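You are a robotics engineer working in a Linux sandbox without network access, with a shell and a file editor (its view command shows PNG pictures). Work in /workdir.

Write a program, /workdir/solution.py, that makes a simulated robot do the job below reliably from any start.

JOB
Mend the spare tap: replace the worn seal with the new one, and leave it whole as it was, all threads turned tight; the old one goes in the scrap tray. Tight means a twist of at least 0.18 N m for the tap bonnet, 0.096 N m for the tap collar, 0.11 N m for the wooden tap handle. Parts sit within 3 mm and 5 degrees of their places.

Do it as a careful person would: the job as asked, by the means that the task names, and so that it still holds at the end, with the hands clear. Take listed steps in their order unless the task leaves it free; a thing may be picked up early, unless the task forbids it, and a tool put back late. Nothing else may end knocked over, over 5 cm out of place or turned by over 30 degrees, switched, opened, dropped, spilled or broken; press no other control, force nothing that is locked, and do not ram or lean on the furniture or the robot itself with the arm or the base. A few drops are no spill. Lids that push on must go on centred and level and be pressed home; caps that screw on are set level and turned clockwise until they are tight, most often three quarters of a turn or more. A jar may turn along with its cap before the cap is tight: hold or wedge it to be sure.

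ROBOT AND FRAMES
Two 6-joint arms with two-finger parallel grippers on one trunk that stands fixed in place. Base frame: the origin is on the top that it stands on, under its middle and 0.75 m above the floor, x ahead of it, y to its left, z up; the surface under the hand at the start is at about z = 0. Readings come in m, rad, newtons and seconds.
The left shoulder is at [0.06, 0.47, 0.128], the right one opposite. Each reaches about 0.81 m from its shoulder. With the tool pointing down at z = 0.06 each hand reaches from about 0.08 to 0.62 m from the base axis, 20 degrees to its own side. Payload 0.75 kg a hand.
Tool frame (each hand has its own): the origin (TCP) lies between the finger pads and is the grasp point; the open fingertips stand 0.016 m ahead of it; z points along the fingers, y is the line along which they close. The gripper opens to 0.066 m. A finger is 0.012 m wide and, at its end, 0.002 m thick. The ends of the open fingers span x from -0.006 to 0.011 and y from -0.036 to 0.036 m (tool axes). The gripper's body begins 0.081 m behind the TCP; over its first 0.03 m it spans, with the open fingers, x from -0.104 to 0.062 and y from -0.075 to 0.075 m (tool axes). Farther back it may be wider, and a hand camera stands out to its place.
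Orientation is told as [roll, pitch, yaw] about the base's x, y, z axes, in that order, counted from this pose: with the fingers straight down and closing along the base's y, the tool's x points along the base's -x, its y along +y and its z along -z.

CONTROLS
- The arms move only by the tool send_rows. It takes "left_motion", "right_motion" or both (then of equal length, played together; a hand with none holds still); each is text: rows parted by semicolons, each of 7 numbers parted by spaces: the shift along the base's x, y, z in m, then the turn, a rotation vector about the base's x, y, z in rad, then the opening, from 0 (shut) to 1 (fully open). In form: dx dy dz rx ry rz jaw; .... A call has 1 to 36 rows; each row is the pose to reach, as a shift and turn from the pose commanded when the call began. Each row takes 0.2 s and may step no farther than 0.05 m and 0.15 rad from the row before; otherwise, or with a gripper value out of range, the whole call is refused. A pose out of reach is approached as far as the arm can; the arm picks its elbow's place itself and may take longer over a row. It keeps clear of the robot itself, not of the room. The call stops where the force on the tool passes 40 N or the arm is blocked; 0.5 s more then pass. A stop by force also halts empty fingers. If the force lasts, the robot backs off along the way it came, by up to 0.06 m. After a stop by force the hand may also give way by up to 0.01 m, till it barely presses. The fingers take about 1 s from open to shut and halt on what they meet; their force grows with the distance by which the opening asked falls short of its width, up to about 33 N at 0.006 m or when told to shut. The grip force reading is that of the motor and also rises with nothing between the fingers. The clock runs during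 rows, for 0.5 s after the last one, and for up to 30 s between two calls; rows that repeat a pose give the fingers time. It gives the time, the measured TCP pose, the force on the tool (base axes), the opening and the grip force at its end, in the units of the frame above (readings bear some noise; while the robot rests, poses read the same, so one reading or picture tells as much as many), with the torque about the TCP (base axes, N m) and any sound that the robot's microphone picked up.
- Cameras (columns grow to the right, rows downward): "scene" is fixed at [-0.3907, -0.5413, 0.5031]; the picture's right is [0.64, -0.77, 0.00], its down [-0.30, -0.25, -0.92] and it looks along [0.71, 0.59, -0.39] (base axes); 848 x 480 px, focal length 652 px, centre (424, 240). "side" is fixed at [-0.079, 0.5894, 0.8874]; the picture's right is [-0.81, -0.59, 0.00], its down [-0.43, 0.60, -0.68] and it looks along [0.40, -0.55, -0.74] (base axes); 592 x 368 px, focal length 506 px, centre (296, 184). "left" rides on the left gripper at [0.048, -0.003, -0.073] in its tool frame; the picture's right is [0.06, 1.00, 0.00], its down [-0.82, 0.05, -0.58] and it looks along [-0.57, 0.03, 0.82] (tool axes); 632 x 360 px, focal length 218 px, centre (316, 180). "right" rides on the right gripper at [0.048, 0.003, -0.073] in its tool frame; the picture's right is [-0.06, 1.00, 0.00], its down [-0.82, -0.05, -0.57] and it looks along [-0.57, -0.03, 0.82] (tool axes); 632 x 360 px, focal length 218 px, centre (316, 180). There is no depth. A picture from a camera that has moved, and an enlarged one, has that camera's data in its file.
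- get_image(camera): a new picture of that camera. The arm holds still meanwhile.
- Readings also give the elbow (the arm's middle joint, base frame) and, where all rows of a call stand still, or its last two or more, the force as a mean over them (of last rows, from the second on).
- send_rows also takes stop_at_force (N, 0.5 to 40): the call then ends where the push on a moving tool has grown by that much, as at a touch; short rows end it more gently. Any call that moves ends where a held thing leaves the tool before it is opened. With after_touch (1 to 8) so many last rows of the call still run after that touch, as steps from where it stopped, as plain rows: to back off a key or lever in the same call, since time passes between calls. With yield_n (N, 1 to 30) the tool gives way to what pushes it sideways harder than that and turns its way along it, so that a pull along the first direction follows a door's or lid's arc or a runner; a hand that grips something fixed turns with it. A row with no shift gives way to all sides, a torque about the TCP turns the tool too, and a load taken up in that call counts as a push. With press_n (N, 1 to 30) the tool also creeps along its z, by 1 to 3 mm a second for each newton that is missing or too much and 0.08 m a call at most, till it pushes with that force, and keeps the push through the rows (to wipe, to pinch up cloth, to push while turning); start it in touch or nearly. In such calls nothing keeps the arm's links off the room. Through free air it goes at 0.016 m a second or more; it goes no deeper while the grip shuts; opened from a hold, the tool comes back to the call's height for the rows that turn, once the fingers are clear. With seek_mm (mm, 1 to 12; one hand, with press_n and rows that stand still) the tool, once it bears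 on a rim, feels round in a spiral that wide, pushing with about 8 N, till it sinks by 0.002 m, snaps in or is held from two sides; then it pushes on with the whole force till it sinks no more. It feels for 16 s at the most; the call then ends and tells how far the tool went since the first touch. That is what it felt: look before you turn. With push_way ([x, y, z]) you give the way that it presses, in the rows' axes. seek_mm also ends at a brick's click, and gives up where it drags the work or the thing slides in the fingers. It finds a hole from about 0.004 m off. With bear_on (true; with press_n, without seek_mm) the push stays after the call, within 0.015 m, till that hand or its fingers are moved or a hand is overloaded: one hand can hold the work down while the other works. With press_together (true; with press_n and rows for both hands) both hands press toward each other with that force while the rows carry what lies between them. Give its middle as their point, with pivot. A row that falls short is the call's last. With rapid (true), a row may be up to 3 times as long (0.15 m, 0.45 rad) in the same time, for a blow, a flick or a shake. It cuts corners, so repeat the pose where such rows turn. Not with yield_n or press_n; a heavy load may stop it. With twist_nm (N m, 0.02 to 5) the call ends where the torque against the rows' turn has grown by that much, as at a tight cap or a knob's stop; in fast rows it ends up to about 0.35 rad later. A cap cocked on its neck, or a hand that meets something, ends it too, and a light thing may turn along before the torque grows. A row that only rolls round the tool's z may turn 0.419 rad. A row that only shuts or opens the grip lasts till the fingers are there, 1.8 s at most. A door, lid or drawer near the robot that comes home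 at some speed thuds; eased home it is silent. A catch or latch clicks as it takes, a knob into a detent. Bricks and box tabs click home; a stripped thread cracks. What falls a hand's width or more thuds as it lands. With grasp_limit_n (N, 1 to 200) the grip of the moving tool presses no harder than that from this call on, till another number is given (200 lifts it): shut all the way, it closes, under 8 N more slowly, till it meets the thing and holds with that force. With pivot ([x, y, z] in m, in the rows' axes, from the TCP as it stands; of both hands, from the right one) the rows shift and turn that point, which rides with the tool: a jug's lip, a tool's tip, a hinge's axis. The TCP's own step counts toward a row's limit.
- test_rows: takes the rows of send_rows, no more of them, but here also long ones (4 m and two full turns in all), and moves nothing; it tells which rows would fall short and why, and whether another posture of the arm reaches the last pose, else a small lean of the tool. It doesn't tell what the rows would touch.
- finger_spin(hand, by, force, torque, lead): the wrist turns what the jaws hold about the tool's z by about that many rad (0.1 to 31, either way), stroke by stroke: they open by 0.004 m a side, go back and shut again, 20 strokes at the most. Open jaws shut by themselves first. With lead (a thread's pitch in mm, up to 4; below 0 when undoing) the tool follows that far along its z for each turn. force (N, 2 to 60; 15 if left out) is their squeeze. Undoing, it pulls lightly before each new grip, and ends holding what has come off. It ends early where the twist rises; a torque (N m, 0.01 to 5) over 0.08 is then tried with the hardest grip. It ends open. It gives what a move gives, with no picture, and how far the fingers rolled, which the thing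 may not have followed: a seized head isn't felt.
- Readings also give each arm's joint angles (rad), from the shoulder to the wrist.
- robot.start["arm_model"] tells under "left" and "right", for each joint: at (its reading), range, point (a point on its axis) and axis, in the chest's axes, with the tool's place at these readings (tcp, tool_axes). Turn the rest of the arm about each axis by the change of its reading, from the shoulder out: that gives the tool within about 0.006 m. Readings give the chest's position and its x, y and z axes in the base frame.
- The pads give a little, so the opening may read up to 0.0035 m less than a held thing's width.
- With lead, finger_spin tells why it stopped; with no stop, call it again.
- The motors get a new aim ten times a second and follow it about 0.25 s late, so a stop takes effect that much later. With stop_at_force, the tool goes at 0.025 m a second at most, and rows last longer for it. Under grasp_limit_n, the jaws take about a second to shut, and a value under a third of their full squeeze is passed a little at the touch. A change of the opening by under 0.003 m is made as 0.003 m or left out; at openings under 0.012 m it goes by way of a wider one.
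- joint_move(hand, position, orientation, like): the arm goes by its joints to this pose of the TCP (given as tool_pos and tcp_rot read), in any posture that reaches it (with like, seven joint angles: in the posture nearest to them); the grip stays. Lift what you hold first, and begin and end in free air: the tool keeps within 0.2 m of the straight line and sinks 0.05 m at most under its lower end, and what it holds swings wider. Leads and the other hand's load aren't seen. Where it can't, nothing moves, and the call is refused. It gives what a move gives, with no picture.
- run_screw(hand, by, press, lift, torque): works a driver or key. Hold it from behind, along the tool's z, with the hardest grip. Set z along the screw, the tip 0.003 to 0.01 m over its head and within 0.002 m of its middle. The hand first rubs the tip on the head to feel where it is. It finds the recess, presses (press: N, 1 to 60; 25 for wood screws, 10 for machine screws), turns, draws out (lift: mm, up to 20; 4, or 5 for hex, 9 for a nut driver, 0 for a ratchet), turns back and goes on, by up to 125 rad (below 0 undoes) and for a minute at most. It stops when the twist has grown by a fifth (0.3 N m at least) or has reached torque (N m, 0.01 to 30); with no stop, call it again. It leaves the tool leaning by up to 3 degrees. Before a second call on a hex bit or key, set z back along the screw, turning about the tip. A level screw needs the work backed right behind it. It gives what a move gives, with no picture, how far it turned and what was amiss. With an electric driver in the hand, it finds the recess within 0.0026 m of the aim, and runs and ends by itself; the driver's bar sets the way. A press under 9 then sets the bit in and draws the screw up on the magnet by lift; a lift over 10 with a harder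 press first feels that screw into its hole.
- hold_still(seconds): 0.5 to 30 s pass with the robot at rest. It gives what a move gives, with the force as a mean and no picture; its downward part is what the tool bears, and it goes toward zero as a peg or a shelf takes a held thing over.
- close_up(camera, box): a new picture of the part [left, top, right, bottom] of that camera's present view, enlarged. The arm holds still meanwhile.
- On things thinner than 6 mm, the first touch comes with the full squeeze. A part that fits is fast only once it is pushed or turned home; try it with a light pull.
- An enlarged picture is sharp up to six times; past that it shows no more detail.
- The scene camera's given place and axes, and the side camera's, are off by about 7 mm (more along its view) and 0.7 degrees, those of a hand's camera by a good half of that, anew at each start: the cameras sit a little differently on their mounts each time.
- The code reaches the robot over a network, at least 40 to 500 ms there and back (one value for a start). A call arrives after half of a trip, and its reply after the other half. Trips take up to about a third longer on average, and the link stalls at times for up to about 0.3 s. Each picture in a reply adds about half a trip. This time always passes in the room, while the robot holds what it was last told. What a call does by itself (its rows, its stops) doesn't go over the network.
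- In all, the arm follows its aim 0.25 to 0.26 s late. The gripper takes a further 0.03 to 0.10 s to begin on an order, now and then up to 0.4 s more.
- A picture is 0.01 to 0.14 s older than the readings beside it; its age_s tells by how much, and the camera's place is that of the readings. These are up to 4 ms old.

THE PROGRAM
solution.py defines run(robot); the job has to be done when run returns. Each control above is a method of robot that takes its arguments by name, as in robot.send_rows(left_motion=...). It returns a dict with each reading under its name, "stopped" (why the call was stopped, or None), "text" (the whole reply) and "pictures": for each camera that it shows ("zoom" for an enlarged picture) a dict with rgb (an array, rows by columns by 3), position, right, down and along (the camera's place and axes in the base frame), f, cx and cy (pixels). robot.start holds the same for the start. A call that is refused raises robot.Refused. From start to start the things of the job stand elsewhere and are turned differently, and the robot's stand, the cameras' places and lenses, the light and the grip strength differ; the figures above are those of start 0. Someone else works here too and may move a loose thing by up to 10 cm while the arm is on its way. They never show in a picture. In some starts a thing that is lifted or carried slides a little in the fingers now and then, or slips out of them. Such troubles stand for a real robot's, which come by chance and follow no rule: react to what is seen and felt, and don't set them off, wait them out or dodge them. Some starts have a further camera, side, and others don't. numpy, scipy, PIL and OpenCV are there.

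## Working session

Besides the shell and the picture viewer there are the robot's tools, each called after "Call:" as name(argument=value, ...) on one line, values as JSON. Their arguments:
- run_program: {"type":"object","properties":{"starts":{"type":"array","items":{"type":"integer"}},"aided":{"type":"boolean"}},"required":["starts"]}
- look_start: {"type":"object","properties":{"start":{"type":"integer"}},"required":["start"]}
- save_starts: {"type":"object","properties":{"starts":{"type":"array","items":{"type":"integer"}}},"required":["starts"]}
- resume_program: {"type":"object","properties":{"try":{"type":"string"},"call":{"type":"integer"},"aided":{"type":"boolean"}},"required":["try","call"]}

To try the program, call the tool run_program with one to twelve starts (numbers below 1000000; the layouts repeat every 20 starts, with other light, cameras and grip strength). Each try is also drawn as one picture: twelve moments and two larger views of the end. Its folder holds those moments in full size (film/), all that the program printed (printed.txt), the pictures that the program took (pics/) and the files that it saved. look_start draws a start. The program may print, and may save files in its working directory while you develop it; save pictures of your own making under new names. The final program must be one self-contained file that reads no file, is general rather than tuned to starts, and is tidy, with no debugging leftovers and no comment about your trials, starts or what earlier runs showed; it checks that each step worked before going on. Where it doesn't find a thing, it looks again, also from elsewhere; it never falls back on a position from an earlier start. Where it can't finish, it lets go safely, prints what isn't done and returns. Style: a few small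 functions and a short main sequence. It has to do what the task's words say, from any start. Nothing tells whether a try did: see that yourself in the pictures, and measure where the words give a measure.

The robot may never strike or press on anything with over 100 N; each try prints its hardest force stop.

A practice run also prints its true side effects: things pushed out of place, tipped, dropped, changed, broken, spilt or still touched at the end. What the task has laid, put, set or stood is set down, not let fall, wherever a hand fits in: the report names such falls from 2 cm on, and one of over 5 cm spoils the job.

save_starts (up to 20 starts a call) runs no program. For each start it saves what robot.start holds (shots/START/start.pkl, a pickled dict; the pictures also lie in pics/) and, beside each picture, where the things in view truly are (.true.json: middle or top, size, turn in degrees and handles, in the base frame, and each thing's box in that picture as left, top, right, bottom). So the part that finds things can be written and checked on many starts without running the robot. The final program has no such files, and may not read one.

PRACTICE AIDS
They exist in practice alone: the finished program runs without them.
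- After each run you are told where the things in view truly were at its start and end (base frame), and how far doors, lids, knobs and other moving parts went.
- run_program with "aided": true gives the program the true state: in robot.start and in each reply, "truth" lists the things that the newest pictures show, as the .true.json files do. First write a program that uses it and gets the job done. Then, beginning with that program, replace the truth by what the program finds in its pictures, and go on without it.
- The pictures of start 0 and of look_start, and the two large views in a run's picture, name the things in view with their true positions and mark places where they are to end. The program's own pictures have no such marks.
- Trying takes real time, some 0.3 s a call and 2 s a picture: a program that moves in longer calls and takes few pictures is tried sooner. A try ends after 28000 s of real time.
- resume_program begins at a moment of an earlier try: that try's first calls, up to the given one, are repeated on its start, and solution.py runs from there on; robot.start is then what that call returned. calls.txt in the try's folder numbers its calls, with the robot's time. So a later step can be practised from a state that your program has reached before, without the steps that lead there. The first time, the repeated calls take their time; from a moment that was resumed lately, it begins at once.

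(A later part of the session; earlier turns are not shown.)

View /workdir/pics/t319.png

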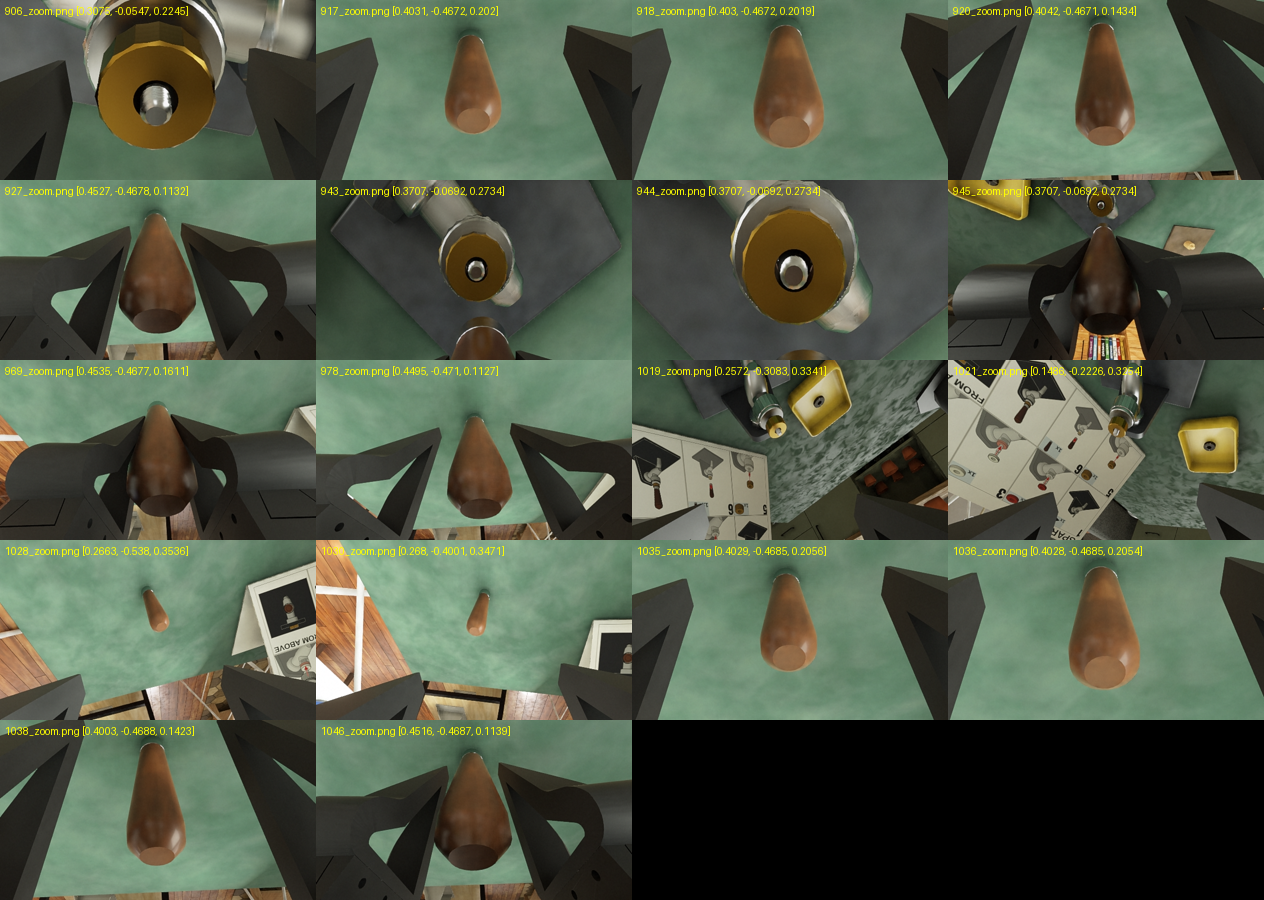

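```bash
cd /workdir && cmp solution.py runs/047_start319/solution.py && cmp solution.py runs/046_start300/solution.py && echo "same file as tried"; grep -nE "open\(|truth|pickle|imwrite|\.save\(|TODO|debug" solution.py; grep -n "print(" solution.py; cat runs/046_*/printed.txt runs/047_*/printed.txt | sed 's/^[a-z ]*: //' | sort | uniq -c; grep -l "left the tool" runs/04[67]_*/printed.txt | wc -l
```

```text
same file as tried
1250:            print(f"{part.name}: {trouble}")
1262:            print(f"{arm.side} arm: {trouble}")
1276:            print("Not done:", "; ".join(f"{step.__name__} the {part.name}" for _, step, part in steps))
      1 it has turned in the fingers
      2 its thread does not take
      1 not seen where it should be
      1 the force on the tool passed its limit at 40 N (the readings are from after the stop)
      9 the held thing left the tool
6
```

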